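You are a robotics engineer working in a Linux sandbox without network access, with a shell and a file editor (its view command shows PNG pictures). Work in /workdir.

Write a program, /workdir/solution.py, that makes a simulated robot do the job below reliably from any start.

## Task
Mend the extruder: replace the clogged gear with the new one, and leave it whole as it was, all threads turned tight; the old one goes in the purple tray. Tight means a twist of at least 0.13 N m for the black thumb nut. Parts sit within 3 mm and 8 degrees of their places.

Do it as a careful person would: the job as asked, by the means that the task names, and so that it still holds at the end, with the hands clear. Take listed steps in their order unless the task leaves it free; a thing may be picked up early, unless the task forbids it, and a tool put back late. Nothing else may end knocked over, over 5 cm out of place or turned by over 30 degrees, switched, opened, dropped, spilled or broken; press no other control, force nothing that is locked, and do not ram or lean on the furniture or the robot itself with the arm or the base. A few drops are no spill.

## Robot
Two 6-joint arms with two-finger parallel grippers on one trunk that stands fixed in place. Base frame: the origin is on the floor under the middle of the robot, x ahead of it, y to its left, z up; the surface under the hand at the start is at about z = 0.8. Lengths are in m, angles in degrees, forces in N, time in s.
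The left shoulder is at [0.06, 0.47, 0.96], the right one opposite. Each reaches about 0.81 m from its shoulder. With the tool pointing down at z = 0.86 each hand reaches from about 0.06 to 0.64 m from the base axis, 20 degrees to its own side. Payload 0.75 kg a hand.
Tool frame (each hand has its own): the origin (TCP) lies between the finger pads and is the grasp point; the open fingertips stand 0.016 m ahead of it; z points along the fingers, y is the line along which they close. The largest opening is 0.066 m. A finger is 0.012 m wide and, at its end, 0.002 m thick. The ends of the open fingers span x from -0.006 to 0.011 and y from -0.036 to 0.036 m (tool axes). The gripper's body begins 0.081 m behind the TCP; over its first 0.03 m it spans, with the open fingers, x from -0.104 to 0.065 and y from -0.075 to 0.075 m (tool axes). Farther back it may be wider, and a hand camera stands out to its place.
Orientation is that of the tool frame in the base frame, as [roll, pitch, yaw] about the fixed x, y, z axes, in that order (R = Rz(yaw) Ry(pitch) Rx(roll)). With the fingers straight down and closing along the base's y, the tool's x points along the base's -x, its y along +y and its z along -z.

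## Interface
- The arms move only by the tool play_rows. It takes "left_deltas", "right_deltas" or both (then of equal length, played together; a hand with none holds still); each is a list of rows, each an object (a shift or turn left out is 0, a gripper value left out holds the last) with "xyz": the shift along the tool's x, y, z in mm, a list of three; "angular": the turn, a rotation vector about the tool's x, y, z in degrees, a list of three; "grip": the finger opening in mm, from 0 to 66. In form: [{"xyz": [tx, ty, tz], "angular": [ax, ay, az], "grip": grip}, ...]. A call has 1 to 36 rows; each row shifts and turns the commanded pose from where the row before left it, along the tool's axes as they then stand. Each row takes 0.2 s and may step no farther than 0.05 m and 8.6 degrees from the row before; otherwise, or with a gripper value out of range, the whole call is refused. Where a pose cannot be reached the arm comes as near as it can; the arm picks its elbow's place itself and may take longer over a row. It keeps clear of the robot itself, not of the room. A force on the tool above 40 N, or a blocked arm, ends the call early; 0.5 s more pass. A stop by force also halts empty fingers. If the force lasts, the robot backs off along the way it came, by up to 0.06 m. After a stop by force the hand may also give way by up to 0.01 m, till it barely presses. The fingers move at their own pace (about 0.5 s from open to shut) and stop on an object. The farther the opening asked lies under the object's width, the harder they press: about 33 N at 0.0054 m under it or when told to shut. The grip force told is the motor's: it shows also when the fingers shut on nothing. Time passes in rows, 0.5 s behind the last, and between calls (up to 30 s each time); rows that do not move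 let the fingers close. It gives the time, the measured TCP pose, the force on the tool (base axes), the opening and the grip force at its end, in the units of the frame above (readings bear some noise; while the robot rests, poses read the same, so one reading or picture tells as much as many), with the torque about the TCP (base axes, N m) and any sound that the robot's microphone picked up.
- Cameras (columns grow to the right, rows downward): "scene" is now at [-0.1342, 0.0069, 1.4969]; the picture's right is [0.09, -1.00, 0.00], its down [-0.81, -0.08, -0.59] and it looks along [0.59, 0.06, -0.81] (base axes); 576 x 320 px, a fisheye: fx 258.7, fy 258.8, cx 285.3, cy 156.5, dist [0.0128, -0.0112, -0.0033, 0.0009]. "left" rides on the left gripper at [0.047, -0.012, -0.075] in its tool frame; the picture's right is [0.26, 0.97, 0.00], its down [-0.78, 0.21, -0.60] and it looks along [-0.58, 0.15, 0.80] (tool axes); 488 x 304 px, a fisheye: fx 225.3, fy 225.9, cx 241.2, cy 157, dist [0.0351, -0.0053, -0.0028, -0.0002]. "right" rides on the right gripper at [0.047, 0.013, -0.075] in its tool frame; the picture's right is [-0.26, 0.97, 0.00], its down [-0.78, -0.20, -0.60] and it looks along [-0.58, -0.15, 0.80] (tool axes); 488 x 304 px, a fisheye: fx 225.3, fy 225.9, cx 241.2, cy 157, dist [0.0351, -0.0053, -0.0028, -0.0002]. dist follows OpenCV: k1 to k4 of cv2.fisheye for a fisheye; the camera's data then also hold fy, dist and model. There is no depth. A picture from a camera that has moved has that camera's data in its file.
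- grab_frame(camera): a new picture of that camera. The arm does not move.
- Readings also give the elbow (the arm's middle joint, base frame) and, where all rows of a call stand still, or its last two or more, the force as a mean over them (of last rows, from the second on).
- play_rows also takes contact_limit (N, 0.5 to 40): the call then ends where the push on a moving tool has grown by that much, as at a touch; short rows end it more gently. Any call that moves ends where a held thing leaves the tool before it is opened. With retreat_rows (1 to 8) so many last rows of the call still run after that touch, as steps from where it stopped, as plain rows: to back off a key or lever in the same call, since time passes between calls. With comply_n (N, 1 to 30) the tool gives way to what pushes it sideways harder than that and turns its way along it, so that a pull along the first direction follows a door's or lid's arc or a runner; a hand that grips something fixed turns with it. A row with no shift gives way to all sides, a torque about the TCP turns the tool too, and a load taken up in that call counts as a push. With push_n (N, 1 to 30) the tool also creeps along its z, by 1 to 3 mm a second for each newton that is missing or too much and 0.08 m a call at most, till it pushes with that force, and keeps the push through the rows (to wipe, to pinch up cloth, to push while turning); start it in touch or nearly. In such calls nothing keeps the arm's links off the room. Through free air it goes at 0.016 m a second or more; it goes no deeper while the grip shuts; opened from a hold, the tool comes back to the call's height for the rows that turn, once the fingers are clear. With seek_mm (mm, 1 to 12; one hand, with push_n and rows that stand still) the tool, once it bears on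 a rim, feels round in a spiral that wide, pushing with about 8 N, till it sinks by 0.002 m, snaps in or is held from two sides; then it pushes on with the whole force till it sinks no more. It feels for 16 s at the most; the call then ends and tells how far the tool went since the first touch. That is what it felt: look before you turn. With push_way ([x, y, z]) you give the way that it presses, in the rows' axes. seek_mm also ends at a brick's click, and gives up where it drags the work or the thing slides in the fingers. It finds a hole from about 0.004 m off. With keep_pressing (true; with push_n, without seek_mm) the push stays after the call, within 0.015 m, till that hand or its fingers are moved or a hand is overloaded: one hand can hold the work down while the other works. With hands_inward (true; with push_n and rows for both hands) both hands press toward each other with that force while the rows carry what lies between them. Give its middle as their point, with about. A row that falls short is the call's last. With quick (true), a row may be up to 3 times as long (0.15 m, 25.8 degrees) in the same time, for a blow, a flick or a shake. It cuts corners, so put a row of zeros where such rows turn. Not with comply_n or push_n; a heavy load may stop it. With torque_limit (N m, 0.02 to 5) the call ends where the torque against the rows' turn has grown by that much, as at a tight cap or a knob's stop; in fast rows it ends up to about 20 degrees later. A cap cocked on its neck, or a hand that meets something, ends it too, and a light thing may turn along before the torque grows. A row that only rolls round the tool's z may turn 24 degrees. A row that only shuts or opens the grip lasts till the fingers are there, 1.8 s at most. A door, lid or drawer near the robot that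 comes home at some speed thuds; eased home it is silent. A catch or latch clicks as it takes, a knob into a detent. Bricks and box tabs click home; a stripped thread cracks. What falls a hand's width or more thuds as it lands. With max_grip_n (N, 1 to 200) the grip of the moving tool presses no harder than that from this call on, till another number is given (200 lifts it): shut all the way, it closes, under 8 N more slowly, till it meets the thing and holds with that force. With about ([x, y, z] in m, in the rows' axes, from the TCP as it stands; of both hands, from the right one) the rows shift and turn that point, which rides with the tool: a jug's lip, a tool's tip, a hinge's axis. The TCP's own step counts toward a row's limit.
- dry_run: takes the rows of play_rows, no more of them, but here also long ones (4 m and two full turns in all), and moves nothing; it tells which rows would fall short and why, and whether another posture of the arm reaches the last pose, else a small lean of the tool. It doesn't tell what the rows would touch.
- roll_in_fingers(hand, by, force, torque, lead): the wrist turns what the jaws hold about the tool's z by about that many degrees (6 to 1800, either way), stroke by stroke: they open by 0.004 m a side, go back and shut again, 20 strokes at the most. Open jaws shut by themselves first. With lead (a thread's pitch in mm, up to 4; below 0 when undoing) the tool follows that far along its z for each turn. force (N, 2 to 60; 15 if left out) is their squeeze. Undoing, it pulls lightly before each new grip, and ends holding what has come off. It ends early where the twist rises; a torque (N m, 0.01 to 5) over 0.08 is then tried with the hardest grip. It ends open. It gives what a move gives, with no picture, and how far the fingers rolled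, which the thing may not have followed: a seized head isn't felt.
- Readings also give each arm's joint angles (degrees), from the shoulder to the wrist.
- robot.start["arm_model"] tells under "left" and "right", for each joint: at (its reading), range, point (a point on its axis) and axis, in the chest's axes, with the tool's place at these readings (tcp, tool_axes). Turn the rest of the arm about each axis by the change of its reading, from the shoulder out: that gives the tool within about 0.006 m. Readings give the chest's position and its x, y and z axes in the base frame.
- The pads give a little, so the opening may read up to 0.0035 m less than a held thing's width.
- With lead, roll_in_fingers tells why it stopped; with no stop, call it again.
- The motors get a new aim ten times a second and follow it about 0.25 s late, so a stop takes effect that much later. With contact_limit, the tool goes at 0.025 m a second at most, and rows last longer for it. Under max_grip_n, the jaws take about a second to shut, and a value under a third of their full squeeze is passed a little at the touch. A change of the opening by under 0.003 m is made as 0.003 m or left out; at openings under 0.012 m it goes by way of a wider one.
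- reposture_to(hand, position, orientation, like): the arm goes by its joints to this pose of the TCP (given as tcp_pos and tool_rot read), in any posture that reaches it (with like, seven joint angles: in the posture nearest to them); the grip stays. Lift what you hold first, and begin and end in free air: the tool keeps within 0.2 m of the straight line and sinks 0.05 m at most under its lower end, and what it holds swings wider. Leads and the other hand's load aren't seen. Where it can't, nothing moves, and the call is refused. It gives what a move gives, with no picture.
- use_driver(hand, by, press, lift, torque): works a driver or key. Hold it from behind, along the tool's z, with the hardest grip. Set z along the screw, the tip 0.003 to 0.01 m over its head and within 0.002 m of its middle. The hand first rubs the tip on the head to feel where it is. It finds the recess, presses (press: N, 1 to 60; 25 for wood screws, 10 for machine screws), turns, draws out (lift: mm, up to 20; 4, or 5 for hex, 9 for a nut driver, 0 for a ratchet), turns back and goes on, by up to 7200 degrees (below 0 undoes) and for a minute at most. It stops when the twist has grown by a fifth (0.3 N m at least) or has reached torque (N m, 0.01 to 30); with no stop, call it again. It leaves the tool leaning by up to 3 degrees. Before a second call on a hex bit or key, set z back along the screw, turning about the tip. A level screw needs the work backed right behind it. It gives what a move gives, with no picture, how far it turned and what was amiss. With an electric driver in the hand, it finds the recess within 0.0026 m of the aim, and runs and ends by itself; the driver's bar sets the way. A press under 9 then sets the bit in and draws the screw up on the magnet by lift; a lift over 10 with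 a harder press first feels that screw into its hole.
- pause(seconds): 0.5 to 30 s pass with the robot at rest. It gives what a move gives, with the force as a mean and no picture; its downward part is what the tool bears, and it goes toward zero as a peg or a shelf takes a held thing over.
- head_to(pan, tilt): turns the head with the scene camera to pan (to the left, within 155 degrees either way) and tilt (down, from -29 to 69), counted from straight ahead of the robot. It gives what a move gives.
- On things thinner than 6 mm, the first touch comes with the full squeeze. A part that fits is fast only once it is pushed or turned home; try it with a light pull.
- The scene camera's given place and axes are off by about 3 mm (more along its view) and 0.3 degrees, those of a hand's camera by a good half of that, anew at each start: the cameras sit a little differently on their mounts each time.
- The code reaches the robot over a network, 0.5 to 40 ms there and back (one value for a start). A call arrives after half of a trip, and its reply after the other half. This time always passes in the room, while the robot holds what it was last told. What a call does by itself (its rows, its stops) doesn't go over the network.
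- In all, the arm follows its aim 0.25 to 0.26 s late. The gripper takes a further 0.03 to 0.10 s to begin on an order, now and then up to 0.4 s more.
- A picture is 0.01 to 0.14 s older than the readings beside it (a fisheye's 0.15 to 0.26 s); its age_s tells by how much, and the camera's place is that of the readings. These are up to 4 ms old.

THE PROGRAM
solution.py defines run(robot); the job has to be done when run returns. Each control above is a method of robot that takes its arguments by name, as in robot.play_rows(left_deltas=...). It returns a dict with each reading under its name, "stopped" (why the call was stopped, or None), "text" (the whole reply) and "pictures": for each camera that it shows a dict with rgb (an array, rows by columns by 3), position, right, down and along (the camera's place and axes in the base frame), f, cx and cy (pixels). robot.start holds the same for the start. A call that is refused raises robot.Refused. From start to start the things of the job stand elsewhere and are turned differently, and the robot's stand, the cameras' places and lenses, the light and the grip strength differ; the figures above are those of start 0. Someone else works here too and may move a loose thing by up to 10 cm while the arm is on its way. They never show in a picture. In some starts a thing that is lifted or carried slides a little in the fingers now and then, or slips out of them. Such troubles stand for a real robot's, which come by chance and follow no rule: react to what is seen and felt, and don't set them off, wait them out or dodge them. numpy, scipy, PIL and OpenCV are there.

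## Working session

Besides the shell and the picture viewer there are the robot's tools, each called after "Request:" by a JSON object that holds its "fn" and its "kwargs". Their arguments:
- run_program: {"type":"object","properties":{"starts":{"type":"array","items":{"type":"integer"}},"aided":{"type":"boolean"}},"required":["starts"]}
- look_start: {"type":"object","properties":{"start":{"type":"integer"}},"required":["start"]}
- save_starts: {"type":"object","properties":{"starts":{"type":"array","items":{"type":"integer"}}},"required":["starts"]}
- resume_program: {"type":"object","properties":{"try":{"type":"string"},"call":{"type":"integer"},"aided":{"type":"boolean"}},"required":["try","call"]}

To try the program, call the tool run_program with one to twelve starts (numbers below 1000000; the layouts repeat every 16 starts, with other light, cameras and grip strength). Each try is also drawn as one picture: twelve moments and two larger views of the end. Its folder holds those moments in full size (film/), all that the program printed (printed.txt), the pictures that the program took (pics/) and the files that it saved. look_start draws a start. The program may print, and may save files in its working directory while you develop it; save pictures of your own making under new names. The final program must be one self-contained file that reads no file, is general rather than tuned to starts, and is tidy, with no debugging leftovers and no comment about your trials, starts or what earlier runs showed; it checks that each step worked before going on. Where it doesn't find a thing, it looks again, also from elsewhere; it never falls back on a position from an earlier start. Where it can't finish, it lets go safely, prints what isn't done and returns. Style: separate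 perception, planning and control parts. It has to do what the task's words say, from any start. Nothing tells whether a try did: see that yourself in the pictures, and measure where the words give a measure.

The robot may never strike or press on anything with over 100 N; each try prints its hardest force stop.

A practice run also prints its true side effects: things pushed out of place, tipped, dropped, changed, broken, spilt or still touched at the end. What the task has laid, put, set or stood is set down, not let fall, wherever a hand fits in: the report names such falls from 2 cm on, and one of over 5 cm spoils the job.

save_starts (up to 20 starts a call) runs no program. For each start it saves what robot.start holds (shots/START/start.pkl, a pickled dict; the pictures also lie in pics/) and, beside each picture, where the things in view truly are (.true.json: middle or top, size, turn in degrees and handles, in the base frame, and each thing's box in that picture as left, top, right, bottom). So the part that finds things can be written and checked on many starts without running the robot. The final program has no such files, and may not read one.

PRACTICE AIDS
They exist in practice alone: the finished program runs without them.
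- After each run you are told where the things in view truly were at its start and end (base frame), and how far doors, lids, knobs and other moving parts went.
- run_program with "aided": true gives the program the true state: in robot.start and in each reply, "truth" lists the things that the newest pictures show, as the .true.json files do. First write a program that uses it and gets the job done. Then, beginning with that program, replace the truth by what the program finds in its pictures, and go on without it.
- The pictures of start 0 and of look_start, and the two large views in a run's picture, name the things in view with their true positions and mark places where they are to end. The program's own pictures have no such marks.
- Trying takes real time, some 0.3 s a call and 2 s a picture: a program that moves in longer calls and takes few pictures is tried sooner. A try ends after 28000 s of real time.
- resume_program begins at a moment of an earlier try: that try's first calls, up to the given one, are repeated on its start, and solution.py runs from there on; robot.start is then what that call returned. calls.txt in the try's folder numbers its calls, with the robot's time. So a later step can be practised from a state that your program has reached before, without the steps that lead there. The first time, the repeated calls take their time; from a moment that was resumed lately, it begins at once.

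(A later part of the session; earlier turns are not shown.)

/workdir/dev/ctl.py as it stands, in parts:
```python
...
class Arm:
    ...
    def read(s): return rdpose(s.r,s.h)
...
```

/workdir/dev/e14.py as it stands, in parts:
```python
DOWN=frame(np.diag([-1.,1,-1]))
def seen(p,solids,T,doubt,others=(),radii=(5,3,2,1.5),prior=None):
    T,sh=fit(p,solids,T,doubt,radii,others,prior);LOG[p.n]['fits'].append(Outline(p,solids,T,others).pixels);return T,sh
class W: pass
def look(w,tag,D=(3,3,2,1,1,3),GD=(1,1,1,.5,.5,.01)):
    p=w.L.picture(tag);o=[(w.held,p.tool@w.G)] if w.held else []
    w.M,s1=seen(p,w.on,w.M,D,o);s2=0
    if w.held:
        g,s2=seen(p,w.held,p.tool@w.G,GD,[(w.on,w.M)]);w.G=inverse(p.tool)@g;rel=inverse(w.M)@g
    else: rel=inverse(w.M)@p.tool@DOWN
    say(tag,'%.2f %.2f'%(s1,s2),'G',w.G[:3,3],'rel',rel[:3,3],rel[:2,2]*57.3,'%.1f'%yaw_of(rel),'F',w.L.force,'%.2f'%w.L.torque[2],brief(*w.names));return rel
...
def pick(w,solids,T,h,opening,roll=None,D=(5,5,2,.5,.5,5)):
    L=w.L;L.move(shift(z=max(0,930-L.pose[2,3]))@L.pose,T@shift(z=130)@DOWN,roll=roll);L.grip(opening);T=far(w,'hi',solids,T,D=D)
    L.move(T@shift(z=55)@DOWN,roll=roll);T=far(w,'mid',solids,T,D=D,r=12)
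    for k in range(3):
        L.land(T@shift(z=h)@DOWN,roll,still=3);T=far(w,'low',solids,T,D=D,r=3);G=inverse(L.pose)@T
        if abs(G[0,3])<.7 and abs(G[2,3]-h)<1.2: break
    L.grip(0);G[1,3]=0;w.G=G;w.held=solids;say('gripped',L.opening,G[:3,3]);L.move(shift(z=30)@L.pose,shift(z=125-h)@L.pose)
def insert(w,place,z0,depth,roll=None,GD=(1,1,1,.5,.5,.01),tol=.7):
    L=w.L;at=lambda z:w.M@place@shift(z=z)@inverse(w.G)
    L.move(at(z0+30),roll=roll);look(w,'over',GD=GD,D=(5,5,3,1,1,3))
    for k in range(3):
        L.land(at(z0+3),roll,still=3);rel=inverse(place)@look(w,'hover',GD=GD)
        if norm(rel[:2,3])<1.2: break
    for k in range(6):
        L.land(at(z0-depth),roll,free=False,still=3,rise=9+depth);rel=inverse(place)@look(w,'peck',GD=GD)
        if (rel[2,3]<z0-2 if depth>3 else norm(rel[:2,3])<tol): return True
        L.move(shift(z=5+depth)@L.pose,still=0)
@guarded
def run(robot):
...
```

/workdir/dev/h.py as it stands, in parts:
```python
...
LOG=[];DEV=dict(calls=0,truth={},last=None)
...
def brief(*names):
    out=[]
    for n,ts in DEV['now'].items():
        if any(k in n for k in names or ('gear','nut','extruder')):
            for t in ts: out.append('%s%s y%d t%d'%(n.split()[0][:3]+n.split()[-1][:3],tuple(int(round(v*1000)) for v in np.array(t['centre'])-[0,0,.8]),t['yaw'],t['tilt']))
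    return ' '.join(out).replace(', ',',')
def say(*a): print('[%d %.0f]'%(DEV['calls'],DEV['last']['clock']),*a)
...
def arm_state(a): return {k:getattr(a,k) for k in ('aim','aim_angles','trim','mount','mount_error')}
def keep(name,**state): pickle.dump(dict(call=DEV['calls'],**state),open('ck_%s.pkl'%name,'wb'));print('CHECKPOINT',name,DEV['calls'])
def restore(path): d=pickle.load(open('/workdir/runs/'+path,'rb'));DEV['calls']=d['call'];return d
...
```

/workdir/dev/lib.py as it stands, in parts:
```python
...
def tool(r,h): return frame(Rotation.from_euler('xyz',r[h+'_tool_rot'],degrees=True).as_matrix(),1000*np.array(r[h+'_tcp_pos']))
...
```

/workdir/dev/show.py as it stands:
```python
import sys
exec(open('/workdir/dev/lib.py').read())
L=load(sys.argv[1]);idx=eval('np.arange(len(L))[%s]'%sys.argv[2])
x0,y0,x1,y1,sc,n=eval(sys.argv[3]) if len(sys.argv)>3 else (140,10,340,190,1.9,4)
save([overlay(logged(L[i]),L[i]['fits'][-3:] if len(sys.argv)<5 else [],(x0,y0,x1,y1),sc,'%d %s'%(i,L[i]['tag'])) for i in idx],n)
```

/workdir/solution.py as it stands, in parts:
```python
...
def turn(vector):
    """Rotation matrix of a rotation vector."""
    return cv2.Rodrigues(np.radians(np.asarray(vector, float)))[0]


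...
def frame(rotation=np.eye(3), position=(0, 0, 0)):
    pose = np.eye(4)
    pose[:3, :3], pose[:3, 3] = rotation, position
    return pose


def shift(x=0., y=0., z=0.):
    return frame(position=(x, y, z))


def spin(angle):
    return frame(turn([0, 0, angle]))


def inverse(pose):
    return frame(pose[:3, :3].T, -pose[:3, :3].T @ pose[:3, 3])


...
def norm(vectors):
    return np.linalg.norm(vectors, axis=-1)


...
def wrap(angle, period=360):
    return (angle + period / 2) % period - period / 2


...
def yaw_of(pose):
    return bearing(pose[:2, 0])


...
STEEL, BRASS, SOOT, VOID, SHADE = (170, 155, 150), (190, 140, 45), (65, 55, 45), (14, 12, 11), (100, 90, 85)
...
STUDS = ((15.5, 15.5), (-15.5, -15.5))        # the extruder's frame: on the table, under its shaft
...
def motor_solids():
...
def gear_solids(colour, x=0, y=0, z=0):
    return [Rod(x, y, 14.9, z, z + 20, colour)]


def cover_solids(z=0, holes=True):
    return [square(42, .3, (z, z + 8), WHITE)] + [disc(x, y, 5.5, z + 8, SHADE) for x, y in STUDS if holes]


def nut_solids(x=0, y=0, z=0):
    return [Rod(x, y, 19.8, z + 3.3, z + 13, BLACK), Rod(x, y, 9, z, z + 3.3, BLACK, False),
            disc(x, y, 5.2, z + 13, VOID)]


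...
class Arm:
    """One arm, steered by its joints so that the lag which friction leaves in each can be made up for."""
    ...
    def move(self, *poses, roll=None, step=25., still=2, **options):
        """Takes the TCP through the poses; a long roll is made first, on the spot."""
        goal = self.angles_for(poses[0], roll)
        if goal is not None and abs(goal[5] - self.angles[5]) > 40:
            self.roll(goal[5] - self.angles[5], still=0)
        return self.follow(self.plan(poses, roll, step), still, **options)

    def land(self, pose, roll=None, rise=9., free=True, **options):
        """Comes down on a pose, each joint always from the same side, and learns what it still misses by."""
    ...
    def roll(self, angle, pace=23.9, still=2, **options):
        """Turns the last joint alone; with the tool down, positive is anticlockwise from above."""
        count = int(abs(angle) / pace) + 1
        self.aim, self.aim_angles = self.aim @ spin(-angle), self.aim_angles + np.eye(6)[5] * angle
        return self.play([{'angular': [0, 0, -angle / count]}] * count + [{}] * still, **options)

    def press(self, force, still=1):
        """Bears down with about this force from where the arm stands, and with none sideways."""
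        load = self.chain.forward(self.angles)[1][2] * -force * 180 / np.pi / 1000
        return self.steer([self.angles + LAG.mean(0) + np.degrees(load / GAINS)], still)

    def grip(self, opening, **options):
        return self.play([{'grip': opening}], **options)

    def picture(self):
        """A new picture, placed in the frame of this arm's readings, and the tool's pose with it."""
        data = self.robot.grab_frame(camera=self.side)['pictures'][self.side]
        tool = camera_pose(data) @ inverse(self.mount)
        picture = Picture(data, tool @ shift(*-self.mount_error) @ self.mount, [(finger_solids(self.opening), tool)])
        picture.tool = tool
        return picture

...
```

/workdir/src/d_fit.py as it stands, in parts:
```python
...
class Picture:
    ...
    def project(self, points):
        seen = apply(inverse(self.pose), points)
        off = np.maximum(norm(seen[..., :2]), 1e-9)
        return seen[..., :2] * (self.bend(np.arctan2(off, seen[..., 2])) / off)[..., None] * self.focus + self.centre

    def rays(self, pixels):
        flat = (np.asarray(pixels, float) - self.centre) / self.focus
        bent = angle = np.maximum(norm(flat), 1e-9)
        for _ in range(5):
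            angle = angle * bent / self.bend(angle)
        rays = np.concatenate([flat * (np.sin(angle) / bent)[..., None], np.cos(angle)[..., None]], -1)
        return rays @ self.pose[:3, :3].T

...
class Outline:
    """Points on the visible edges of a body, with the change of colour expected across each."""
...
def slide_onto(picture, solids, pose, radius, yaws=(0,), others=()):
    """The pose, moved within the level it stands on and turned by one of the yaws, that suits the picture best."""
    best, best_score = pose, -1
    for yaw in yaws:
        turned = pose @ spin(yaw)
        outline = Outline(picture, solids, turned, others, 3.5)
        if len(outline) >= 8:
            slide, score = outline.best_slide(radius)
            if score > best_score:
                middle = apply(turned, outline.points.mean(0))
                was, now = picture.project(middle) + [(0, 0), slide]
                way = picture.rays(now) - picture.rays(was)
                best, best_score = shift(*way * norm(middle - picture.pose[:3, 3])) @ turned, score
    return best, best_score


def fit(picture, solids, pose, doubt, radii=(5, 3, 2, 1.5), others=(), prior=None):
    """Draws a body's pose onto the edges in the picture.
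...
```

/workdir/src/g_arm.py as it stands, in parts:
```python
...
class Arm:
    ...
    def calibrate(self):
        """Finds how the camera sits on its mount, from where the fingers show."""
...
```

Request:
{"fn": "resume_program", "kwargs": {"try": "018_start7", "call": 309, "aided": true}}

```text
start 7: the program ran to its end; ended at 464 s after 97 calls; force stops 0; side effects: none; picture: runs/021_start7/film.png
truly, at the start (base frame, m): extruder motor middle [0.354, 0.109, 0.839], turned -31.0 degrees; new gear middle [0.233, -0.148, 0.81], turned -144.0 degrees; extruder cover middle [0.358, 0.116, 0.869], turned -31.0 degrees; black thumb nut middle [0.337, 0.111, 0.88], turned -31.0 degrees; black thumb nut middle [0.38, 0.122, 0.88], turned -31.0 degrees; worn tray top [0.343, -0.149, 0.804], turned 158.0 degrees; purple tray middle [0.343, -0.149, 0.811], turned 158.0 degrees; sanding block middle [0.54, -0.1, 0.815], turned -75.0 degrees; grey printed cover middle [0.525, 0.06, 0.815], turned -90.0 degrees; hex key middle [0.62, 0.04, 0.802], turned -85.0 degrees; purple misprint middle [0.56, 0.2, 0.818], turned -90.0 degrees; green misprint middle [0.58, 0.145, 0.817], turned -90.0 degrees; scrap mill crank middle [0.68, 0.363, 0.935], turned to 0.0 degrees (shut 0.0, open 360.0); orange printed mount middle [0.69, 0.03, 0.81], turned -90.0 degrees; steel parts dish middle [0.72, -0.08, 0.821], turned -90.0 degrees; kitchen scale middle [0.65, -0.28, 0.809], turned -90.0 degrees
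truly, at the end (base frame, m): extruder motor middle [0.344, 0.144, 0.839], turned -49.0 degrees; new gear middle [0.233, -0.148, 0.81], turned -144.0 degrees; extruder cover middle [0.35, 0.15, 0.869], turned -50.0 degrees; black thumb nut middle [0.382, 0.223, 0.806], turned 122.0 degrees; black thumb nut middle [0.372, 0.148, 0.884], turned 66.0 degrees; worn tray top [0.343, -0.149, 0.804], turned 158.0 degrees; grey printed cover middle [0.525, 0.06, 0.815], turned -90.0 degrees; hex key middle [0.62, 0.04, 0.802], turned -85.0 degrees; purple tray middle [0.343, -0.149, 0.811], turned 158.0 degrees; sanding block middle [0.54, -0.1, 0.815], turned -75.0 degrees; kitchen scale tare button middle [0.564, -0.335, 0.819], slid to -0.0 (shut 0.0, open 0.002); brass insert of the blue mount middle [0.71, 0.12, 0.824], slid to 0.0 (shut 0.0, open 0.01); orange printed mount middle [0.69, 0.03, 0.81], turned -90.0 degrees; blue printed mount middle [0.71, 0.12, 0.81], turned -90.0 degrees; scrap mill crank middle [0.68, 0.363, 0.935], turned to 0.0 degrees (shut 0.0, open 360.0); scrap mill drawer middle [0.669, 0.39, 0.841], slid to 0.0 (shut 0.0, open 0.085)
truly, parts that move: scrap mill crank turns from 0 (shut) to 360 (open) degrees: 0 at the start, 0 to 0 on the way, 0 at the end; kitchen scale tare button slides from 0 (shut) to 2 (open) mm: -0 at the start, -0 to -0 on the way, -0 at the end; brass insert of the orange mount slides from 0 (shut) to 10 (open) mm: 0 at the start, 0 to 0 on the way, 0 at the end; brass insert of the blue mount slides from 0 (shut) to 10 (open) mm: 0 at the start, 0 to 0 on the way, 0 at the end; scrap mill drawer slides from 0 (shut) to 85 (open) mm: 0 at the start, 0 to 0 on the way, 0 at the end
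 [331.2 218.  800.9] 0.0
[357 418] low 0.90 0.89 [331.  218.5 800.6] 0.0
[360 421] low 0.80 0.79 [330.9 218.  800.6] 0.0
[361 422] gripped 18.3 [-0.2  0.  19.5]
[364 426] over 0.86 1.00 G [-1.3 -0.  20.4] rel [ 13.1  14.2 106.6] [-0.   0.3] 15.0 F [-3.1  2.3 -1.3] 0.02 extmot(353,122,39) y-9 t0 blanut(372,140,114) y1 t3
[367 429] hover 0.90 1.00 G [-1.5 -0.  20.7] rel [15.4 14.3 79.2] [-0.4  0.1] 15.1 F [2.1 0.  1.6] -0.01 extmot(353,122,39) y-9 t0 blanut(374,141,87) y2 t3
[370 431] hover 0.95 1.00 G [-1.5 -0.  20.7] rel [15.4 14.8 80.3] [-0.  -0.4] 15.2 F [0.4 0.7 1.1] -0.03 extmot(353,122,39) y-9 t0 blanut(374,141,88) y1 t3
[373 434] peck 0.96 1.00 G [-1.6 -0.  20.8] rel [14.7 15.7 75.9] [-0.1 -0.6] 15.1 F [1.2 0.8 8.3] 0.01 extmot(354,121,40) y-9 t2 blanut(374,141,85) y2 t2
[377 438] peck 0.93 1.00 G [-1.6  0.  20.8] rel [14.6 11.  75.7] [0.6 0.1] 21.0 F [ 1.1 -1.8  5.4] -0.02 extmot(353,125,39) y-14 t0 blanut(373,140,85) y2 t1
[381 442] peck 0.92 1.00 G [-1.6  0.  20.9] rel [15.6 13.7 75.7] [0.2 0.1] 20.8 F [ 1.  -0.3  6.5] 0.02 extmot(353,125,39) y-14 t0 blanut(374,142,85) y2 t0
[385 445] peck 0.92 1.00 G [-1.6 -0.  20.8] rel [14.2 15.7 76.4] [-1.1 -0.3] 22.3 F [ 2.6 -0.7  5.8] -0.01 extmot(353,125,39) y-16 t1 blanut(375,144,85) y2 t1
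[389 449] peck 0.97 1.00 G [-1.6  0.  20.8] rel [15.7 12.7 76.4] [-0.9  0.1] 23.3 F [-0.1  0.3  6.7] 0.02 extmot(351,128,39) y-16 t0 blanut(374,143,85) y3 t1
[393 453] peck 0.94 1.00 G [-1.6  0.  20.8] rel [14.5 16.1 75.8] [-0.6  0.5] 25.8 F [0.8 1.8 7. ] -0.01 extmot(351,127,39) y-19 t0 blanut(374,145,84) y3 t1
CHECKPOINT nut 394
[397 456] turn 0.45 0.98 G [-1.7  0.  21. ] rel [11.6 16.9 77.1] [-0.5 -2.2] -46.4 F [-0.8 -0.1  0.1] 0.05 extmot(349,130,39) y-21 t0 blanut(375,148,85) y-70 t1
[399 458] turn 0.33 1.00 G [-1.6  0.1 20.9] rel [12.3 15.2 76.1] [-0.2 -2. ] -117.1 F [-0.5  1.5  2.4] 0.02 extmot(350,131,39) y-25 t1 blanut(382,223,6) y122 t0 blanut(375,146,84) y-145 t1
[401 460] turn 0.20 1.00 G [-1.5  0.1 20.7] rel [15.9 14.2 77. ] [-0.1 -1.6] 168.0 F [0.  0.8 2.2] 0.06 extmot(345,140,39) y-45 t1 blanut(382,223,6) y122 t0 blanut(374,146,84) y140 t1
[403 462] turn 0.22 0.89 G [-1.6  0.  20.9] rel [16.5 13.8 76.7] [-0.2 -1.5] 92.5 F [ 3.  -1.4  3.1] 0.01 extmot(344,143,39) y-50 t1 blanut(382,223,6) y122 t0 blanut(373,146,84) y65 t1
[406 464] open 0.13 0.00 G [-1.6  0.  20.9] rel [19.  12.6 96.9] [-0.5 -1.6] -162.0 F [ 0.1 -0.7 -0.2] -0.02 extmot(344,144,39) y-49 t0 blanut(382,223,6) y122 t0 blanut(372,148,84) y66 t0
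```

```bash
cd /workdir && cut -c1-190 runs/021_start7/printed.txt | head -26; python3 dev/show.py 021 "[5,8,10,12,13,14,17,19,22,23,24,30]" "120,0,350,190,1.6,4"
```

```text
[311 372] over 0.86 0.53 G [-1.7 -0.4 30.1] rel [-0.8 -0.  92.7] [-1.   0.1] -0.3 F [ 0.   0.5 -2.4] -0.04 extmot(354,122,39) y-9 t0 clogea(354,131,104) y-14 t0
[314 375] hover 0.84 0.55 G [-1.4  0.  30.2] rel [-0.1 -0.6 64.9] [ 0.2 -0.2] 0.5 F [ 1.1 -0.2  1.5] -0.02 extmot(354,122,39) y-9 t0 clogea(354,130,76) y-14 t1
[317 378] peck 0.86 0.66 G [-1.4  0.1 30.1] rel [-0. -0. 58.] [-0.3  0. ] 0.0 F [1.7 0.5 0.9] -0.04 extmot(354,122,39) y-8 t0 clogea(354,131,69) y-14 t0
[319 380] seated 0.85 0.72 G [-1.4  0.  30. ] rel [ 0.2 -0.3 43.6] [-0.5 -0.2] 0.7 F [0.2 0.1 9.2] 0.00 extmot(354,122,39) y-8 t0 clogea(355,130,54) y-13 t0
[322 382] open 0.80 0.00 G [-1.4  0.  30. ] rel [-0.6 -1.8 73.7] [-0.9  0.1] 45.8 F [ 0.4  0.1 -0.8] 0.00 extmot(354,122,39) y-8 t0 clogea(355,130,54) y-13 t0
[325 386] hi 0.52 0.80 [433.5 205.  800.7] 71.5
[327 388] mid 0.81 0.76 [431.6 206.6 800.5] 71.0
[330 390] low 0.84 0.83 [430.7 206.2 800.3] 71.0
[331 392] gripped 41.2 [-0.2  0.  19.1]
[334 396] over 0.88 0.99 G [-1.1 -0.1 18.6] rel [ -4.8   2.1 106.4] [-0.9 -0.2] 89.9 F [-2.9  3.8 -0.8] -0.05 extmot(354,122,39) y-8 t0 extcov(351,133,111) y-8 t1
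[337 399] hover 0.92 0.99 G [-1.  -0.1 18.6] rel [ 0.9 -0.2 81.5] [-0.7 -0.3] 90.7 F [ 0.9 -1.1  1.9] -0.04 extmot(354,122,39) y-8 t0 extcov(356,130,86) y-8 t1
[340 402] peck 0.94 0.98 G [-1.  -0.1 18.6] rel [-1.  -0.4 73.3] [-0.9 -0.3] 89.9 F [ 0.9 -0.5  0.5] 0.02 extmot(353,122,39) y-9 t0 extcov(354,130,77) y-9 t1
[342 404] seated 0.88 0.96 G [-1.  -0.1 18.6] rel [ 0.5 -0.6 65.1] [-0.7  0.1] 90.2 F [-1.1  1.1 10.6] -0.08 extmot(353,122,39) y-9 t0 extcov(355,129,69) y-9 t1
[346 407] open 0.97 0.00 G [-1.  -0.1 18.6] rel [ -1.5   0.3 108.2] [-2.   0.1] 90.6 F [ 0.5  0.2 -2.9] -0.01 extmot(353,122,39) y-9 t0 extcov(355,130,69) y-9 t0
CHECKPOINT cover 346
[349 411] hi 0.79 0.59 [337.4 223.7 808.9] 0.0
[351 412] mid 0.64 0.82 [331.9 218.  804.9] 0.0
[354 416] low 0.82 0.93 [331.2 218.  800.9] 0.0
[357 418] low 0.90 0.89 [331.  218.5 800.6] 0.0
[360 421] low 0.80 0.79 [330.9 218.  800.6] 0.0
[361 422] gripped 18.3 [-0.2  0.  19.5]
[364 426] over 0.86 1.00 G [-1.3 -0.  20.4] rel [ 13.1  14.2 106.6] [-0.   0.3] 15.0 F [-3.1  2.3 -1.3] 0.02 extmot(353,122,39) y-9 t0 blanut(372,140,114) y1 t3
[367 429] hover 0.90 1.00 G [-1.5 -0.  20.7] rel [15.4 14.3 79.2] [-0.4  0.1] 15.1 F [2.1 0.  1.6] -0.01 extmot(353,122,39) y-9 t0 blanut(374,141,87) y2 t3
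[370 431] hover 0.95 1.00 G [-1.5 -0.  20.7] rel [15.4 14.8 80.3] [-0.  -0.4] 15.2 F [0.4 0.7 1.1] -0.03 extmot(353,122,39) y-9 t0 blanut(374,141,88) y1 t3
[373 434] peck 0.96 1.00 G [-1.6 -0.  20.8] rel [14.7 15.7 75.9] [-0.1 -0.6] 15.1 F [1.2 0.8 8.3] 0.01 extmot(354,121,40) y-9 t2 blanut(374,141,85) y2 t2
[377 438] peck 0.93 1.00 G [-1.6  0.  20.8] rel [14.6 11.  75.7] [0.6 0.1] 21.0 F [ 1.1 -1.8  5.4] -0.02 extmot(353,125,39) y-14 t0 blanut(373,140,85) y2 t1
```

View /workdir/dev/a.png

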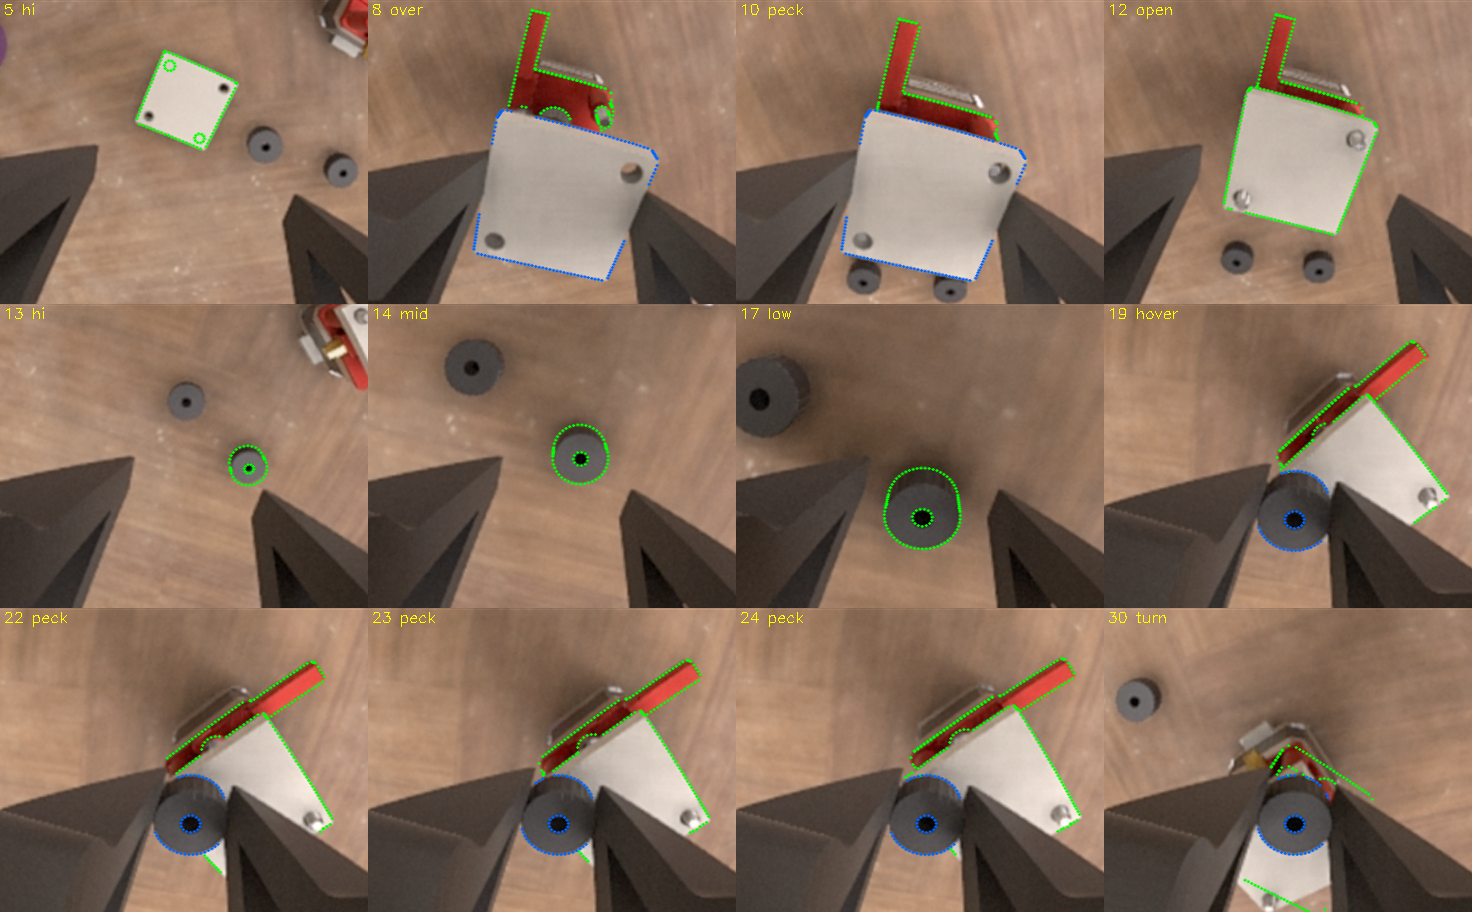

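```bash
cd /workdir
python3 - <<'E'
s=open('src/d_fit.py').read()
s=s.replace('''                was, now = picture.project(middle) + [(0, 0), slide]
                way = picture.rays(now) - picture.rays(was)
                best, best_score = shift(*way * norm(middle - picture.pose[:3, 3])) @ turned, score
''','''                eye, ray = picture.pose[:3, 3], picture.rays(picture.project(middle) + slide)
                reach = (middle - eye)[2] / ray[2] if ray[2] < -.6 else norm(middle - eye)
                best, best_score = shift(*eye + reach * ray - middle) @ turned, score
''')
open('src/d_fit.py','w').write(s)
s=open('dev/e14.py').read()
a=s.index('@guarded')
open('dev/w.py','w').write(s[:a].replace("D=(3,3,2,1,1,3)","D=(3,3,2,.4,.4,3)").replace("D=(5,5,3,1,1,3)","D=(5,5,3,.5,.5,3)").replace("r=40","r=25"))
E
cat >> dev/w.py <<'E'
def nutlook(w,i,tag):
    p=w.L.picture(tag);x,y=STUDS[i];nuts=[s for k,z in w.nz.items() for s in nut_solids(*STUDS[k],z)];y0=yaw_of(w.M)
    T,sh=fit(p,w.on+nuts,w.M,(3,3,2,.4,.4,4))
    if sh<.7: T,_=slide_onto(p,w.on+nuts,w.M,15,range(-60,61,6))
    w.M,s1=seen(p,w.on+nuts,T,(3,3,2,.4,.4,4))
    rest=w.on+[s for k,z in w.nz.items() if k!=i for s in nut_solids(*STUDS[k],z)]
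    n,s2=seen(p,nut_solids(),w.M@shift(x,y,w.nz[i]),(.1,.1,2,.01,.01,.01),[(rest,w.M)]);w.nz[i]=(inverse(w.M)@n)[2,3]
    rel=inverse(w.M@shift(x,y))@p.tool@DOWN
    say(tag,'%.2f %.2f nz %.2f dyaw %.1f'%(s1,s2,w.nz[i],wrap(yaw_of(w.M)-y0)),'tool',rel[:3,3],rel[:2,2]*57.3,'F',w.L.force,'%.2f'%w.L.torque[2],brief(*w.names));return rel
def regrip(w,i,roll):
    L=w.L;x,y=STUDS[i];L.roll(roll-L.angles[5],still=2);nutlook(w,i,'back')
    L.land(w.M@shift(x,y,w.nz[i]+20.5)@DOWN,roll,rise=6,still=0);L.grip(0)
E
cat > dev/mk.sh <<'E'
#!/bin/sh
# mk.sh [dev files...]: library + harness + experiment
cd /workdir; f=""; for n in "$@"; do f="$f dev/$n.py"; done; cat src/[a-g]_*.py dev/h.py $f > solution.py; python3 -m py_compile solution.py
E
cat > dev/e15.py <<'E'
@guarded
def run(robot):
    ck=restore('021_start7/ck_cover.pkl');L=Arm(robot,'left');vars(L).update(ck['L'])
    w=W();w.L=L;w.M=ck['M'];w.G=np.eye(4);w.held=None;w.on=motor_solids()+gear_solids(SOOT,z=44)+cover_solids(65,False);w.names=('nut','motor');w.nz={}
    L.move(w.M@shift(z=125)@spin(180)@DOWN);look(w,'lvl',(3,3,2,1,1,3));L.move(w.M@shift(z=125)@spin(90)@DOWN);look(w,'lvl')
    for i,spot,off in ((0,(331,218),0),(1,(381,218),2)):
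        level=w.M[:3,:3]@turn([0,0,-yaw_of(w.M)]);z=w.M[2,3];x,y=STUDS[i]
        pick(w,nut_solids(),frame(level,(*spot,z)),20.5,36,roll=150)
        base=w.on;w.on=base+[s for k,z in w.nz.items() for s in nut_solids(*STUDS[k],z)]
        at=lambda z:w.M@shift(x+off,y,z)@inverse(w.G)
        L.move(at(105),roll=150);look(w,'over',D=(5,5,3,.5,.5,3))
        for k in range(2): L.land(at(82),150,still=3);look(w,'hover')
        L.land(at(75.5),150,free=False,still=3,rise=11);look(w,'touch')
        L.press(7);L.roll(-45);look(w,'turned');L.press(0);L.grip(34);w.held=None;w.on=base;w.nz[i]=77.5
        nutlook(w,i,'open');total=45
        for k in range(5):
            regrip(w,i,150);L.press(9);f=L.force[2];L.roll(-300,still=0);total+=300;print('  total',total,f,L.force,L.torque[2]);L.press(0,0);L.grip(34)
        for k in range(4):
            regrip(w,i,150);L.press(9);y0=yaw_of(w.M)
            for j in range(5):
                L.roll(-60);total+=60;nutlook(w,i,'t%d'%total)
                if wrap(yaw_of(w.M)-y0)<-12: break
            L.press(0,0);L.grip(34)
            if wrap(yaw_of(w.M)-y0)<-12: break
        L.move(shift(z=30)@L.pose);nutlook(w,i,'done')
        keep('nut%d'%i,L=arm_state(L),M=w.M,nz=w.nz)
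E
dev/mk.sh w e15
```

```text
(no output)
```

Request:
{"fn": "resume_program", "kwargs": {"try": "021_start7", "call": 346, "aided": true}}

```text
start 7: the program ran to its end; ended at 718 s after 269 calls; force stops 0; side effects: none; picture: runs/022_start7/film.png
truly, at the start (base frame, m): extruder motor middle [0.354, 0.109, 0.839], turned -31.0 degrees; new gear middle [0.233, -0.148, 0.81], turned -144.0 degrees; extruder cover middle [0.358, 0.116, 0.869], turned -31.0 degrees; black thumb nut middle [0.337, 0.111, 0.88], turned -31.0 degrees; black thumb nut middle [0.38, 0.122, 0.88], turned -31.0 degrees; worn tray top [0.343, -0.149, 0.804], turned 158.0 degrees; purple tray middle [0.343, -0.149, 0.811], turned 158.0 degrees; sanding block middle [0.54, -0.1, 0.815], turned -75.0 degrees; grey printed cover middle [0.525, 0.06, 0.815], turned -90.0 degrees; hex key middle [0.62, 0.04, 0.802], turned -85.0 degrees; purple misprint middle [0.56, 0.2, 0.818], turned -90.0 degrees; green misprint middle [0.58, 0.145, 0.817], turned -90.0 degrees; scrap mill crank middle [0.68, 0.363, 0.935], turned to 0.0 degrees (shut 0.0, open 360.0); orange printed mount middle [0.69, 0.03, 0.81], turned -90.0 degrees; steel parts dish middle [0.72, -0.08, 0.821], turned -90.0 degrees; kitchen scale middle [0.65, -0.28, 0.809], turned -90.0 degrees
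truly, at the end (base frame, m): extruder motor middle [0.371, 0.145, 0.839], turned -26.0 degrees; new gear middle [0.233, -0.148, 0.81], turned -144.0 degrees; extruder cover middle [0.376, 0.153, 0.869], turned -26.0 degrees; black thumb nut middle [0.298, 0.154, 0.806], turned -24.0 degrees; black thumb nut middle [0.396, 0.16, 0.88], turned 107.0 degrees; clogged gear middle [0.375, 0.153, 0.854], turned -29.0 degrees; worn tray top [0.343, -0.149, 0.804], turned 158.0 degrees; grey printed cover middle [0.525, 0.06, 0.815], turned -90.0 degrees; sanding block middle [0.54, -0.1, 0.815], turned -75.0 degrees; purple tray middle [0.343, -0.149, 0.811], turned 158.0 degrees; brass insert of the blue mount middle [0.71, 0.12, 0.824], slid to 0.0 (shut 0.0, open 0.01); orange printed mount middle [0.69, 0.03, 0.81], turned -90.0 degrees; kitchen scale tare button middle [0.564, -0.335, 0.819], slid to -0.0 (shut 0.0, open 0.002); blue printed mount middle [0.71, 0.12, 0.81], turned -90.0 degrees; scrap mill crank middle [0.68, 0.363, 0.935], turned to 0.0 degrees (shut 0.0, open 360.0); scrap mill drawer middle [0.669, 0.39, 0.841], slid to 0.0 (shut 0.0, open 0.085)
truly, parts that move: scrap mill crank turns from 0 (shut) to 360 (open) degrees: 0 at the start, 0 to 0 on the way, 0 at the end; kitchen scale tare button slides from 0 (shut) to 2 (open) mm: -0 at the start, -0 to -0 on the way, -0 at the end; brass insert of the orange mount slides from 0 (shut) to 10 (open) mm: 0 at the start, 0 to 0 on the way, 0 at the end; brass insert of the blue mount slides from 0 (shut) to 10 (open) mm: 0 at the start, 0 to 0 on the way, 0 at the end; scrap mill drawer slides from 0 (shut) to 85 (open) mm: 0 at the start, 0 to 0 on the way, 0 at the end
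ut(298,154,6) y-24 t0 blanut(375,108,80) y26 t0
[575 674] t2145 0.59 0.93 nz 72.10 dyaw -0.4 tool [ -8.8  10.2 101.9] [-0.2  1.5] F [-1.8  1.2  5.9] 0.08 extmot(357,129,40) y-108 t2 blanut(376,106,80) y26 t2
[579 680] back 0.56 0.89 nz 72.79 dyaw 1.8 tool [ -8.9   8.2 101.3] [-0.8  1.4] F [ 2.9 -3.3  0.6] 0.03 extmot(356,130,39) y-107 t0 blanut(298,154,6) y-24 t0 blanut(375,108,80) y26 t0
[585 686] t2205 0.92 0.00 nz 72.79 dyaw 2.0 tool [ -8.1   5.1 102.2] [0.2 1.3] F [-0.4 -0.7  6. ] 0.00 extmot(359,129,40) y-104 t1 blanut(298,154,6) y-24 t0
[587 688] t2265 0.61 0.00 nz 72.79 dyaw 0.4 tool [ -7.9   5.9 102.1] [0.8 1.8] F [-0.5  0.1  5.7] 0.06 extmot(360,129,40) y-104 t2 blanut(298,154,6) y-24 t0 blanut(381,108,80) y29 t2
[589 690] t2325 0.48 0.91 nz 72.02 dyaw 3.2 tool [-9.2  7.6 98.6] [0.6 1.4] F [ 0. -1.  4.] 0.02 extmot(360,129,39) y-101 t0 blanut(298,154,6) y-24 t0 blanut(381,110,80) y33 t0
[591 692] t2385 0.35 0.84 nz 72.02 dyaw 16.3 tool [-3.6 18.1 97.6] [0.7 1.1] F [-0.3  0.   3.7] 0.02 extmot(364,128,42) y-100 t5 blanut(298,154,6) y-24 t0 blanut(388,108,80) y33 t5
[593 694] t2445 0.66 0.90 nz 72.55 dyaw 0.8 tool [-2.7 21.3 97.1] [-0.3  0.3] F [-1.2  0.9  0.9] 0.00 extmot(366,121,39) y-83 t0 blanut(392,109,80) y50 t0
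[597 700] back 0.50 0.00 nz 72.55 dyaw 13.6 tool [-11.5  29.   96.7] [-0.4  0.8] F [ 0.7 -0.1  0.3] -0.05 extmot(366,133,39) y-70 t0 blanut(298,154,6) y-24 t0 blanut(394,127,80) y64 t0
[603 706] t2505 0.37 0.00 nz 72.55 dyaw 17.5 tool [-7.2  8.3 89.9] [0.2 0.4] F [-1.4  0.1  3.4] 0.02 extmot(364,136,39) y-52 t0 blanut(298,154,6) y-24 t0
[605 708] t2565 0.53 0.65 nz 72.37 dyaw 0.2 tool [-13.2   8.7  88.1] [-0.2  0.6] F [-0.5 -0.3  2.8] 0.04 extmot(364,136,39) y-52 t0 blanut(298,154,6) y-24 t0 blanut(393,139,80) y81 t0
[607 710] t2625 0.52 0.93 nz 71.65 dyaw 1.3 tool [-14.8  17.   87.7] [-0.4  0.4] F [-1.3 -0.8  2.6] 0.05 extmot(365,137,39) y-51 t1 blanut(298,154,6) y-24 t0 blanut(394,141,80) y83 t1
[609 712] t2685 0.17 0.09 nz 71.61 dyaw -2.3 tool [-15.7  18.7  87.6] [-0.7  0.7] F [-2.4 -0.1  3.7] 0.04 extmot(369,137,42) y-51 t5 blanut(298,154,6) y-24 t0 blanut(401,140,80) y83 t5
[611 714] t2745 0.52 0.64 nz 71.64 dyaw 8.8 tool [-10.7  14.8  87.5] [-0.6  1. ] F [-0.2 -0.4  0.5] 0.05 extmot(367,136,39) y-44 t0 blanut(395,142,80) y89 t0
[615 718] done 0.55 0.84 nz 72.64 dyaw 19.6 tool [-10.   32.9 117.2] [-0.8  1.5] F [-0.3  0.4 -1.9] 0.06 extmot(371,145,39) y-26 t0 blanut(298,154,6) y-24 t0 blanut(396,160,80) y107 t0
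CHECKPOINT nut1 615
```

```bash
cd /workdir && cut -c1-200 runs/022_start7/printed.txt | sed 's/blanut/n/g;s/extmot/m/g' | head -62
```

```text
[349 411] lvl 0.97 0.00 G [0. 0. 0.] rel [ -3.6  -2.8 125.3] [-0.4 -1. ] -179.8 F [-4.   3.8  0.6] 0.01 m(353,122,39) y-9 t0 n(382,223,6) y122 t0 n(331,224,6) y5 t0
[352 415] lvl 0.97 0.00 G [0. 0. 0.] rel [  1.3   0.9 123.9] [-0.3  0. ] 90.0 F [ 3.7 -4.4  0. ] -0.05 m(353,122,39) y-9 t0 n(382,223,6) y122 t0 n(331,224,6) y5 t0
[355 419] hi 0.61 0.57 [333.1 217.3 800.4] 0.0
[357 421] mid 0.84 0.86 [331.8 218.6 800.6] 0.0
[360 424] low 0.95 0.92 [330.9 218.5 799.9] 0.0
[363 426] low 0.96 0.88 [330.7 218.7 800.2] -0.0
[364 428] gripped 18.3 [-0.4  0.  20.8]
[367 431] over 0.89 1.00 G [-1.4 -0.1 21.4] rel [ 13.1  13.3 103.6] [-0.2  0.1] 13.9 F [-2.8  4.4 -1.1] -0.03 m(353,122,39) y-9 t0 n(373,140,111) y0 t0
[370 434] hover 0.91 1.00 G [-1.6 -0.  21.9] rel [15.8 14.7 80.4] [-0.1 -0.1] 14.6 F [ 1.2 -0.6  1. ] 0.00 m(353,122,39) y-9 t0 n(375,141,88) y1 t0
[373 437] hover 0.93 1.00 G [-1.7 -0.  22. ] rel [14.1 15.  81.6] [-0.3 -0.1] 13.8 F [ 0.9 -0.2  1.4] 0.03 m(353,122,39) y-9 t0 n(373,142,89) y0 t0
[376 440] touch 0.93 1.00 G [-1.7 -0.  22.1] rel [13.7 15.6 76.5] [-0.2 -0.4] 13.7 F [-0.6  1.6  5.8] 0.00 m(353,120,39) y-9 t0 n(373,142,84) y0 t0
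[379 442] turned 0.92 0.86 G [-1.8 -0.  22.1] rel [14.6 15.9 76.3] [-1.  -1.2] -30.7 F [ 1.6 -1.3  5.4] 0.02 m(354,121,39) y-9 t1 n(382,223,6) y122 t0 n(374,142,84) y-44 t1
[382 444] open 0.84 0.88 nz 77.35 dyaw 0.4 tool [ 1.3 -2.2 99.3] [-1.6 -1.2] F [ 0.  -1.  -0.4] 0.02 m(354,121,39) y-9 t0 n(382,223,6) y122 t0 n(373,142,84) y-44 t0
[384 446] back 0.89 1.00 nz 77.27 dyaw -0.2 tool [ 1.6 -1.1 98.5] [ 0.7 -0.5] F [ 1.5 -1.1 -0.2] -0.04 m(354,121,39) y-9 t0 n(373,142,84) y-44 t0
  total 345 5.3 [ 0.8 -0.4  3.8] 0.02
[393 458] back 0.84 0.99 nz 77.15 dyaw -0.5 tool [ 1.9  1.2 97.1] [-0.4 -1.1] F [ 1.7 -1.2 -0.7] -0.06 m(353,121,39) y-10 t0 n(372,143,83) y16 t0
  total 645 6.1 [ 0.9 -1.1  2.9] 0.06
[402 470] back 0.88 0.99 nz 77.07 dyaw -0.9 tool [ 1.8  0.5 98.4] [-1.1 -0.7] F [ 0.7 -0.3 -0.3] -0.05 m(353,122,39) y-11 t0 n(373,143,83) y74 t0
  total 945 6.7 [0.2 1.  6.3] 0.04
[411 482] back 0.84 0.96 nz 77.02 dyaw 1.9 tool [-1.2  0.6 93.7] [-0.5 -0.9] F [ 0.5 -0.1 -0.4] -0.05 m(353,123,39) y-9 t0 n(372,145,82) y133 t0
  total 1245 6.6 [2.4 0.4 5.2] 0.03
[420 495] back 0.85 1.00 nz 76.98 dyaw -2.7 tool [ 2.6  0.1 98.5] [-1.3 -0.5] F [ 1.8 -2.2  0.5] -0.02 m(353,125,39) y-11 t0 n(373,145,81) y-167 t0
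  total 1545 7.3 [ 1.8 -1.   6. ] 0.07
[429 507] back 0.89 0.99 nz 76.90 dyaw 2.0 tool [ 0.2  0.3 96.9] [-1.  -0.3] F [ 2.7 -2.2  0.1] -0.02 m(353,125,39) y-9 t0 n(372,147,81) y-109 t0
[435 513] t1605 0.75 0.95 nz 76.88 dyaw 0.2 tool [-0.5 -0.8 97.1] [0.  0.4] F [ 2.7 -3.8  7.7] 0.07 m(352,125,39) y-9 t0 n(382,223,6) y122 t0 n(372,147,81) y-169 t0
[437 515] t1665 0.76 0.87 nz 75.93 dyaw -0.0 tool [ 0.3  0.2 94.2] [0.7 0.1] F [ 0.  -2.6  7.7] 0.07 m(352,125,39) y-9 t0 n(382,223,6) y122 t0 n(372,147,80) y130 t0
[439 516] t1725 0.73 0.94 nz 75.27 dyaw -0.8 tool [ 0.4 -0.1 93.5] [0.9 0. ] F [0.7 0.2 3.3] 0.00 m(352,125,39) y-9 t0 n(382,223,6) y122 t0 n(371,147,80) y70 t0
[441 518] t1785 0.75 0.62 nz 73.63 dyaw -0.2 tool [-0.  -0.8 91.4] [ 0.6 -0.1] F [1.3 0.2 4.6] 0.05 m(352,125,39) y-10 t0 n(382,223,6) y122 t0 n(371,147,80) y10 t0
[443 520] t1845 0.89 0.98 nz 73.08 dyaw 1.2 tool [-0.  -0.1 91.6] [0.1 0.6] F [ 0.7 -1.6  5.4] 0.08 m(352,126,39) y-9 t1 n(382,223,6) y122 t0 n(371,147,80) y-50 t1
[447 525] back 0.93 0.95 nz 73.08 dyaw 0.2 tool [ 0.4  1.9 91.8] [-0.3  0.7] F [ 0.9 -0.4  0.6] -0.06 m(352,126,39) y-9 t0 n(371,147,80) y-50 t0
[453 531] t1905 0.85 0.93 nz 73.01 dyaw 1.1 tool [-0.1 -0.1 93.8] [-0.6 -0.5] F [-0.1 -1.3  5.8] 0.08 m(352,126,39) y-8 t0 n(382,223,6) y122 t0 n(371,148,80) y-110 t0
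[455 533] t1965 0.87 0.98 nz 72.95 dyaw -0.2 tool [-0.4 -0.  93.7] [-1.  -0.4] F [ 1.3 -0.9  5.4] 0.06 m(352,126,39) y-8 t0 n(382,223,6) y122 t0 n(371,148,80) y-170 t0
[457 535] t2025 0.94 1.00 nz 72.97 dyaw -2.1 tool [-0.3 -0.1 93.4] [-0.8  0.4] F [ 1.6 -2.9  8.6] 0.09 m(351,126,39) y-10 t0 n(382,223,6) y122 t0 n(371,147,80) y130 t0
[459 536] t2085 0.45 0.95 nz 72.95 dyaw -0.6 tool [-0.2  0.2 93.6] [-0.5  0.3] F [-0.3 -2.8  5.2] 0.09 m(341,151,39) y-63 t0 n(382,223,6) y122 t0 n(370,148,80) y70 t0
[461 538] t2145 0.42 0.81 nz 72.94 dyaw -22.5 tool [-0.1  0.  93.3] [-0.4 -0.1] F [ 0.8 -1.6  8.5] 0.10 m(358,174,39) y-123 t0 n(382,223,6) y122 t0 n(370,148,80) y10 t0
[465 542] done 0.34 0.79 nz 72.97 dyaw -18.4 tool [ -1.    0.3 122.8] [-0.2 -0.4] F [-0.6 -0.4 -1.5] 0.02 m(358,175,39) y-124 t0 n(382,223,6) y122 t0 n(370,148,80) y9 t0
CHECKPOINT nut0 465
[469 548] hi 0.64 0.66 [385.8 216.5 800.1] 0.0
[471 550] mid 0.82 0.79 [383.3 218.4 800.6] 0.0
[474 553] low 0.98 0.99 [382.4 218.5 799.6] 0.0
[477 556] low 0.88 0.90 [382.2 218.2 799.2] 0.0
[478 557] gripped 18.8 [ 0.6  0.  21.1]
[481 561] over 0.05 1.00 G [-0.   0.2 20.4] rel [-12.6 -13.5 105.7] [-0.1  0.3] 48.5 F [-2.3  2.8 -0.8] -0.06 m(350,157,39) y-112 t0 n(328,160,113) y111 t1 n(367,134,80) y21 t0
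[484 564] hover 0.07 0.98 G [ 0.   0.2 20.2] rel [-14.  -19.1  80.8] [-0.3  0.1] 45.4 F [ 0.8 -0.4  1.2] 0.00 m(350,157,39) y-112 t0 n(323,158,88) y110 t2 n(367,134,80) y21 t0
[487 567] hover 0.05 0.98 G [ 0.   0.1 20.2] rel [-13.  -17.6  81.3] [-0.4  0.1] 44.9 F [0.2 0.1 1.7] 0.05 m(350,157,39) y-112 t0 n(325,158,89) y110 t2 n(367,134,80) y21 t0
[490 570] touch 0.04 1.00 G [ 0.   0.2 20.3] rel [-13.8 -16.9  75.4] [-0.3  0.2] 43.3 F [ 0.  -0.5  1.6] 0.04 m(350,157,39) y-112 t0 n(326,159,83) y110 t1 n(367,134,80) y21 t0
[493 572] turned 0.11 0.95 G [-0.1  0.2 20.5] rel [-19.7 -17.6  71.8] [ 0.2 -0.3] 0.8 F [ 0.5 -0.5  0.5] 0.04 m(350,157,39) y-112 t0 n(324,162,79) y65 t2 n(367,134,80) y21 t0
[496 574] open 0.63 0.00 nz 77.50 dyaw -63.1 tool [ 19.  -17.4  92. ] [ 0.8 -0.9] F [ 2.1 -1.8 -0.2] 0.02 m(350,157,39) y-112 t0 n(298,154,6) y-24 t0 n(367,134,80) y21 t0
[498 576] back 0.72 0.00 nz 77.50 dyaw -0.5 tool [ 19.8 -18.2  91.6] [ 0.8 -0.6] F [ 1.7 -2.1  0.7] -0.01 m(350,157,39) y-112 t0 n(298,154,6) y-24 t0 n(367,134,80) y21 t0
  total 345 2.2 [0.1 1.2 0.8] 0.04
[507 589] back 0.03 0.00 nz 77.50 dyaw -11.7 tool [  4.8 -14.5  92.8] [0.6 1.1] F [ 1.1 -1.4 -1.2] -0.02 m(352,134,39) y-106 t0 n(298,154,6) y-24 t0 n(371,113,80) y28 t0
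  total 645 0.9 [ 0.7 -1.1  1.5] 0.04
[516 602] back 0.04 0.00 nz 77.50 dyaw 49.8 tool [-3.7 17.4 92.4] [ 0.4 -0.4] F [ 0.2 -0.6 -0.3] 0.00 m(355,131,39) y-108 t0 n(298,154,6) y-24 t0 n(373,109,80) y25 t0
  total 945 0.3 [-0.7  0.3  0.4] 0.0
[525 615] back 0.01 0.00 nz 77.50 dyaw -60.3 tool [ 24.1 -13.6  92.4] [0.6 0.3] F [ 1.8 -2.  -0.6] 0.01 m(355,131,39) y-108 t0 n(298,154,6) y-24 t0 n(373,109,80) y25 t0
  total 1245 0.8 [-0.3  0.   0.2] 0.05
[534 628] back 0.04 0.00 nz 77.50 dyaw 55.3 tool [-6.9 25.7 92.6] [ 0.6 -0.2] F [ 2.4 -2.9 -0.4] -0.03 m(355,131,39) y-108 t0 n(298,154,6) y-24 t0 n(373,109,80) y25 t0
  total 1545 1.4 [-0.2  0.   1.1] 0.02
[543 641] back 0.08 0.14 nz 77.66 dyaw 60.2 tool [-10.2  30.9  93.2] [-0.3 -0.7] F [ 1.3 -2.1 -0.7] 0.00 m(355,131,39) y-108 t0 n(298,154,6) y-24 t0 n(373,109,80) y25 t0
[549 647] t1605 0.10 0.06 nz 76.25 dyaw 44.2 tool [-8.  30.4 96.3] [-0.4 -0.2] F [-0.6  0.9  1.2] 0.06 m(355,131,39) y-108 t0 n(298,154,6) y-24 t0 n(373,109,80) y25 t0
[551 649] t1665 0.62 0.00 nz 76.25 dyaw 42.5 tool [13.5 52.9 95.1] [-0.4 -0.1] F [-1.5  1.4  1.3] 0.04 m(355,131,39) y-108 t0 n(298,154,6) y-24 t0
[553 651] t1725 0.51 0.00 nz 76.25 dyaw 4.1 tool [14.4 52.2 93.6] [-0.2 -0.1] F [-2.   1.7 -0.1] 0.07 m(355,131,39) y-108 t0 n(298,154,6) y-24 t0
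```

```bash
cd /workdir
cat >> dev/w.py <<'E'
def about(w,i,tag,yaws):
    p=w.L.picture(tag);x,y=STUDS[i];S=shift(x,y);nuts=[s for k,z in w.nz.items() for s in nut_solids(*STUDS[k],z)];best=(-1,None)
    for a in yaws:
        T,sc=slide_onto(p,w.on+nuts,w.M@S@spin(a)@inverse(S),12)
        if sc>best[0]: best=(sc,T)
    w.M,s1=seen(p,w.on+nuts,best[1],(3,3,2,.4,.4,4));say(tag,'%.2f %.2f'%(best[0],s1),w.M[:3,3],'%.1f'%yaw_of(w.M),'F',w.L.force,'%.2f'%w.L.torque[2],brief(*w.names))
def level_hand(b,pitch): return spin(b)@frame(turn([0,pitch-90,0]))@DOWN
E
cat > dev/e16.py <<'E'
@guarded
def run(robot):
    ck=restore('022_start7/ck_nut0.pkl');L=Arm(robot,'left');vars(L).update(ck['L']);R=Arm(robot,'right')
    w=W();w.L=L;w.M=ck['M'];w.G=np.eye(4);w.held=None;w.on=motor_solids()+gear_solids(SOOT,z=44)+cover_solids(65,False);w.names=('nut','motor');w.nz={0:73.}
    x,y=STUDS[0];S=shift(x,y);about(w,0,'find',range(-120,1,6))
    L.move(w.M@shift(x,y,115)@DOWN,roll=-60);about(w,0,'over',[0])
    L.land(w.M@shift(x,y,93.5)@DOWN,-60);L.grip(0);L.press(0)
    want=shift(345,120,w.M[2,3])@spin(-26);way=(want@S)[:3,3]-(w.M@S)[:3,3];way[2]=0
    j1=L.angles[0];L.move(shift(*way)@L.pose,roll=-60,step=5);w.M=shift(*way)@w.M@S@spin(L.angles[0]-j1)@inverse(S);about(w,0,'dragged',range(-12,13,6))
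    d=wrap(-26-yaw_of(w.M));L.roll(d,pace=8);w.M=w.M@S@spin(d)@inverse(S);about(w,0,'turned %d'%d,range(-100,13,6))
    L.grip(34);L.move(shift(z=50)@L.pose);about(w,0,'up',[0])
    keep('placed',L=arm_state(L),M=w.M)
    flat=shift(*w.M[:2,3],800)@spin(yaw_of(w.M))
    R.calibrate();say(R.mount_error,R.angles)
    R.move(shift(250,-170,960)@level_hand(yaw_of(flat)+90,60));say(R.angles)
    for back,z,pitch in ((130,110,30),(100,75,18),(75,68,16)):
        R.move(flat@shift(17,-back,z)@level_hand(90,pitch),step=12,still=3);p=R.picture('side');LOG[-1]['M']=flat
        LOG[-1]['fits'].append(Outline(p,w.on+nut_solids(x,y,73),flat).pixels);say(R.angles,(inverse(flat)@R.pose)[:3,3],R.force)
    L.picture('left');keep('near',L=arm_state(L),R=arm_state(R),M=w.M)
    cv2.imwrite('scene.png',robot.grab_frame(camera='scene')['pictures']['scene']['rgb'][:,:,::-1])
E
dev/mk.sh w e16
```

```text
(no output)
```

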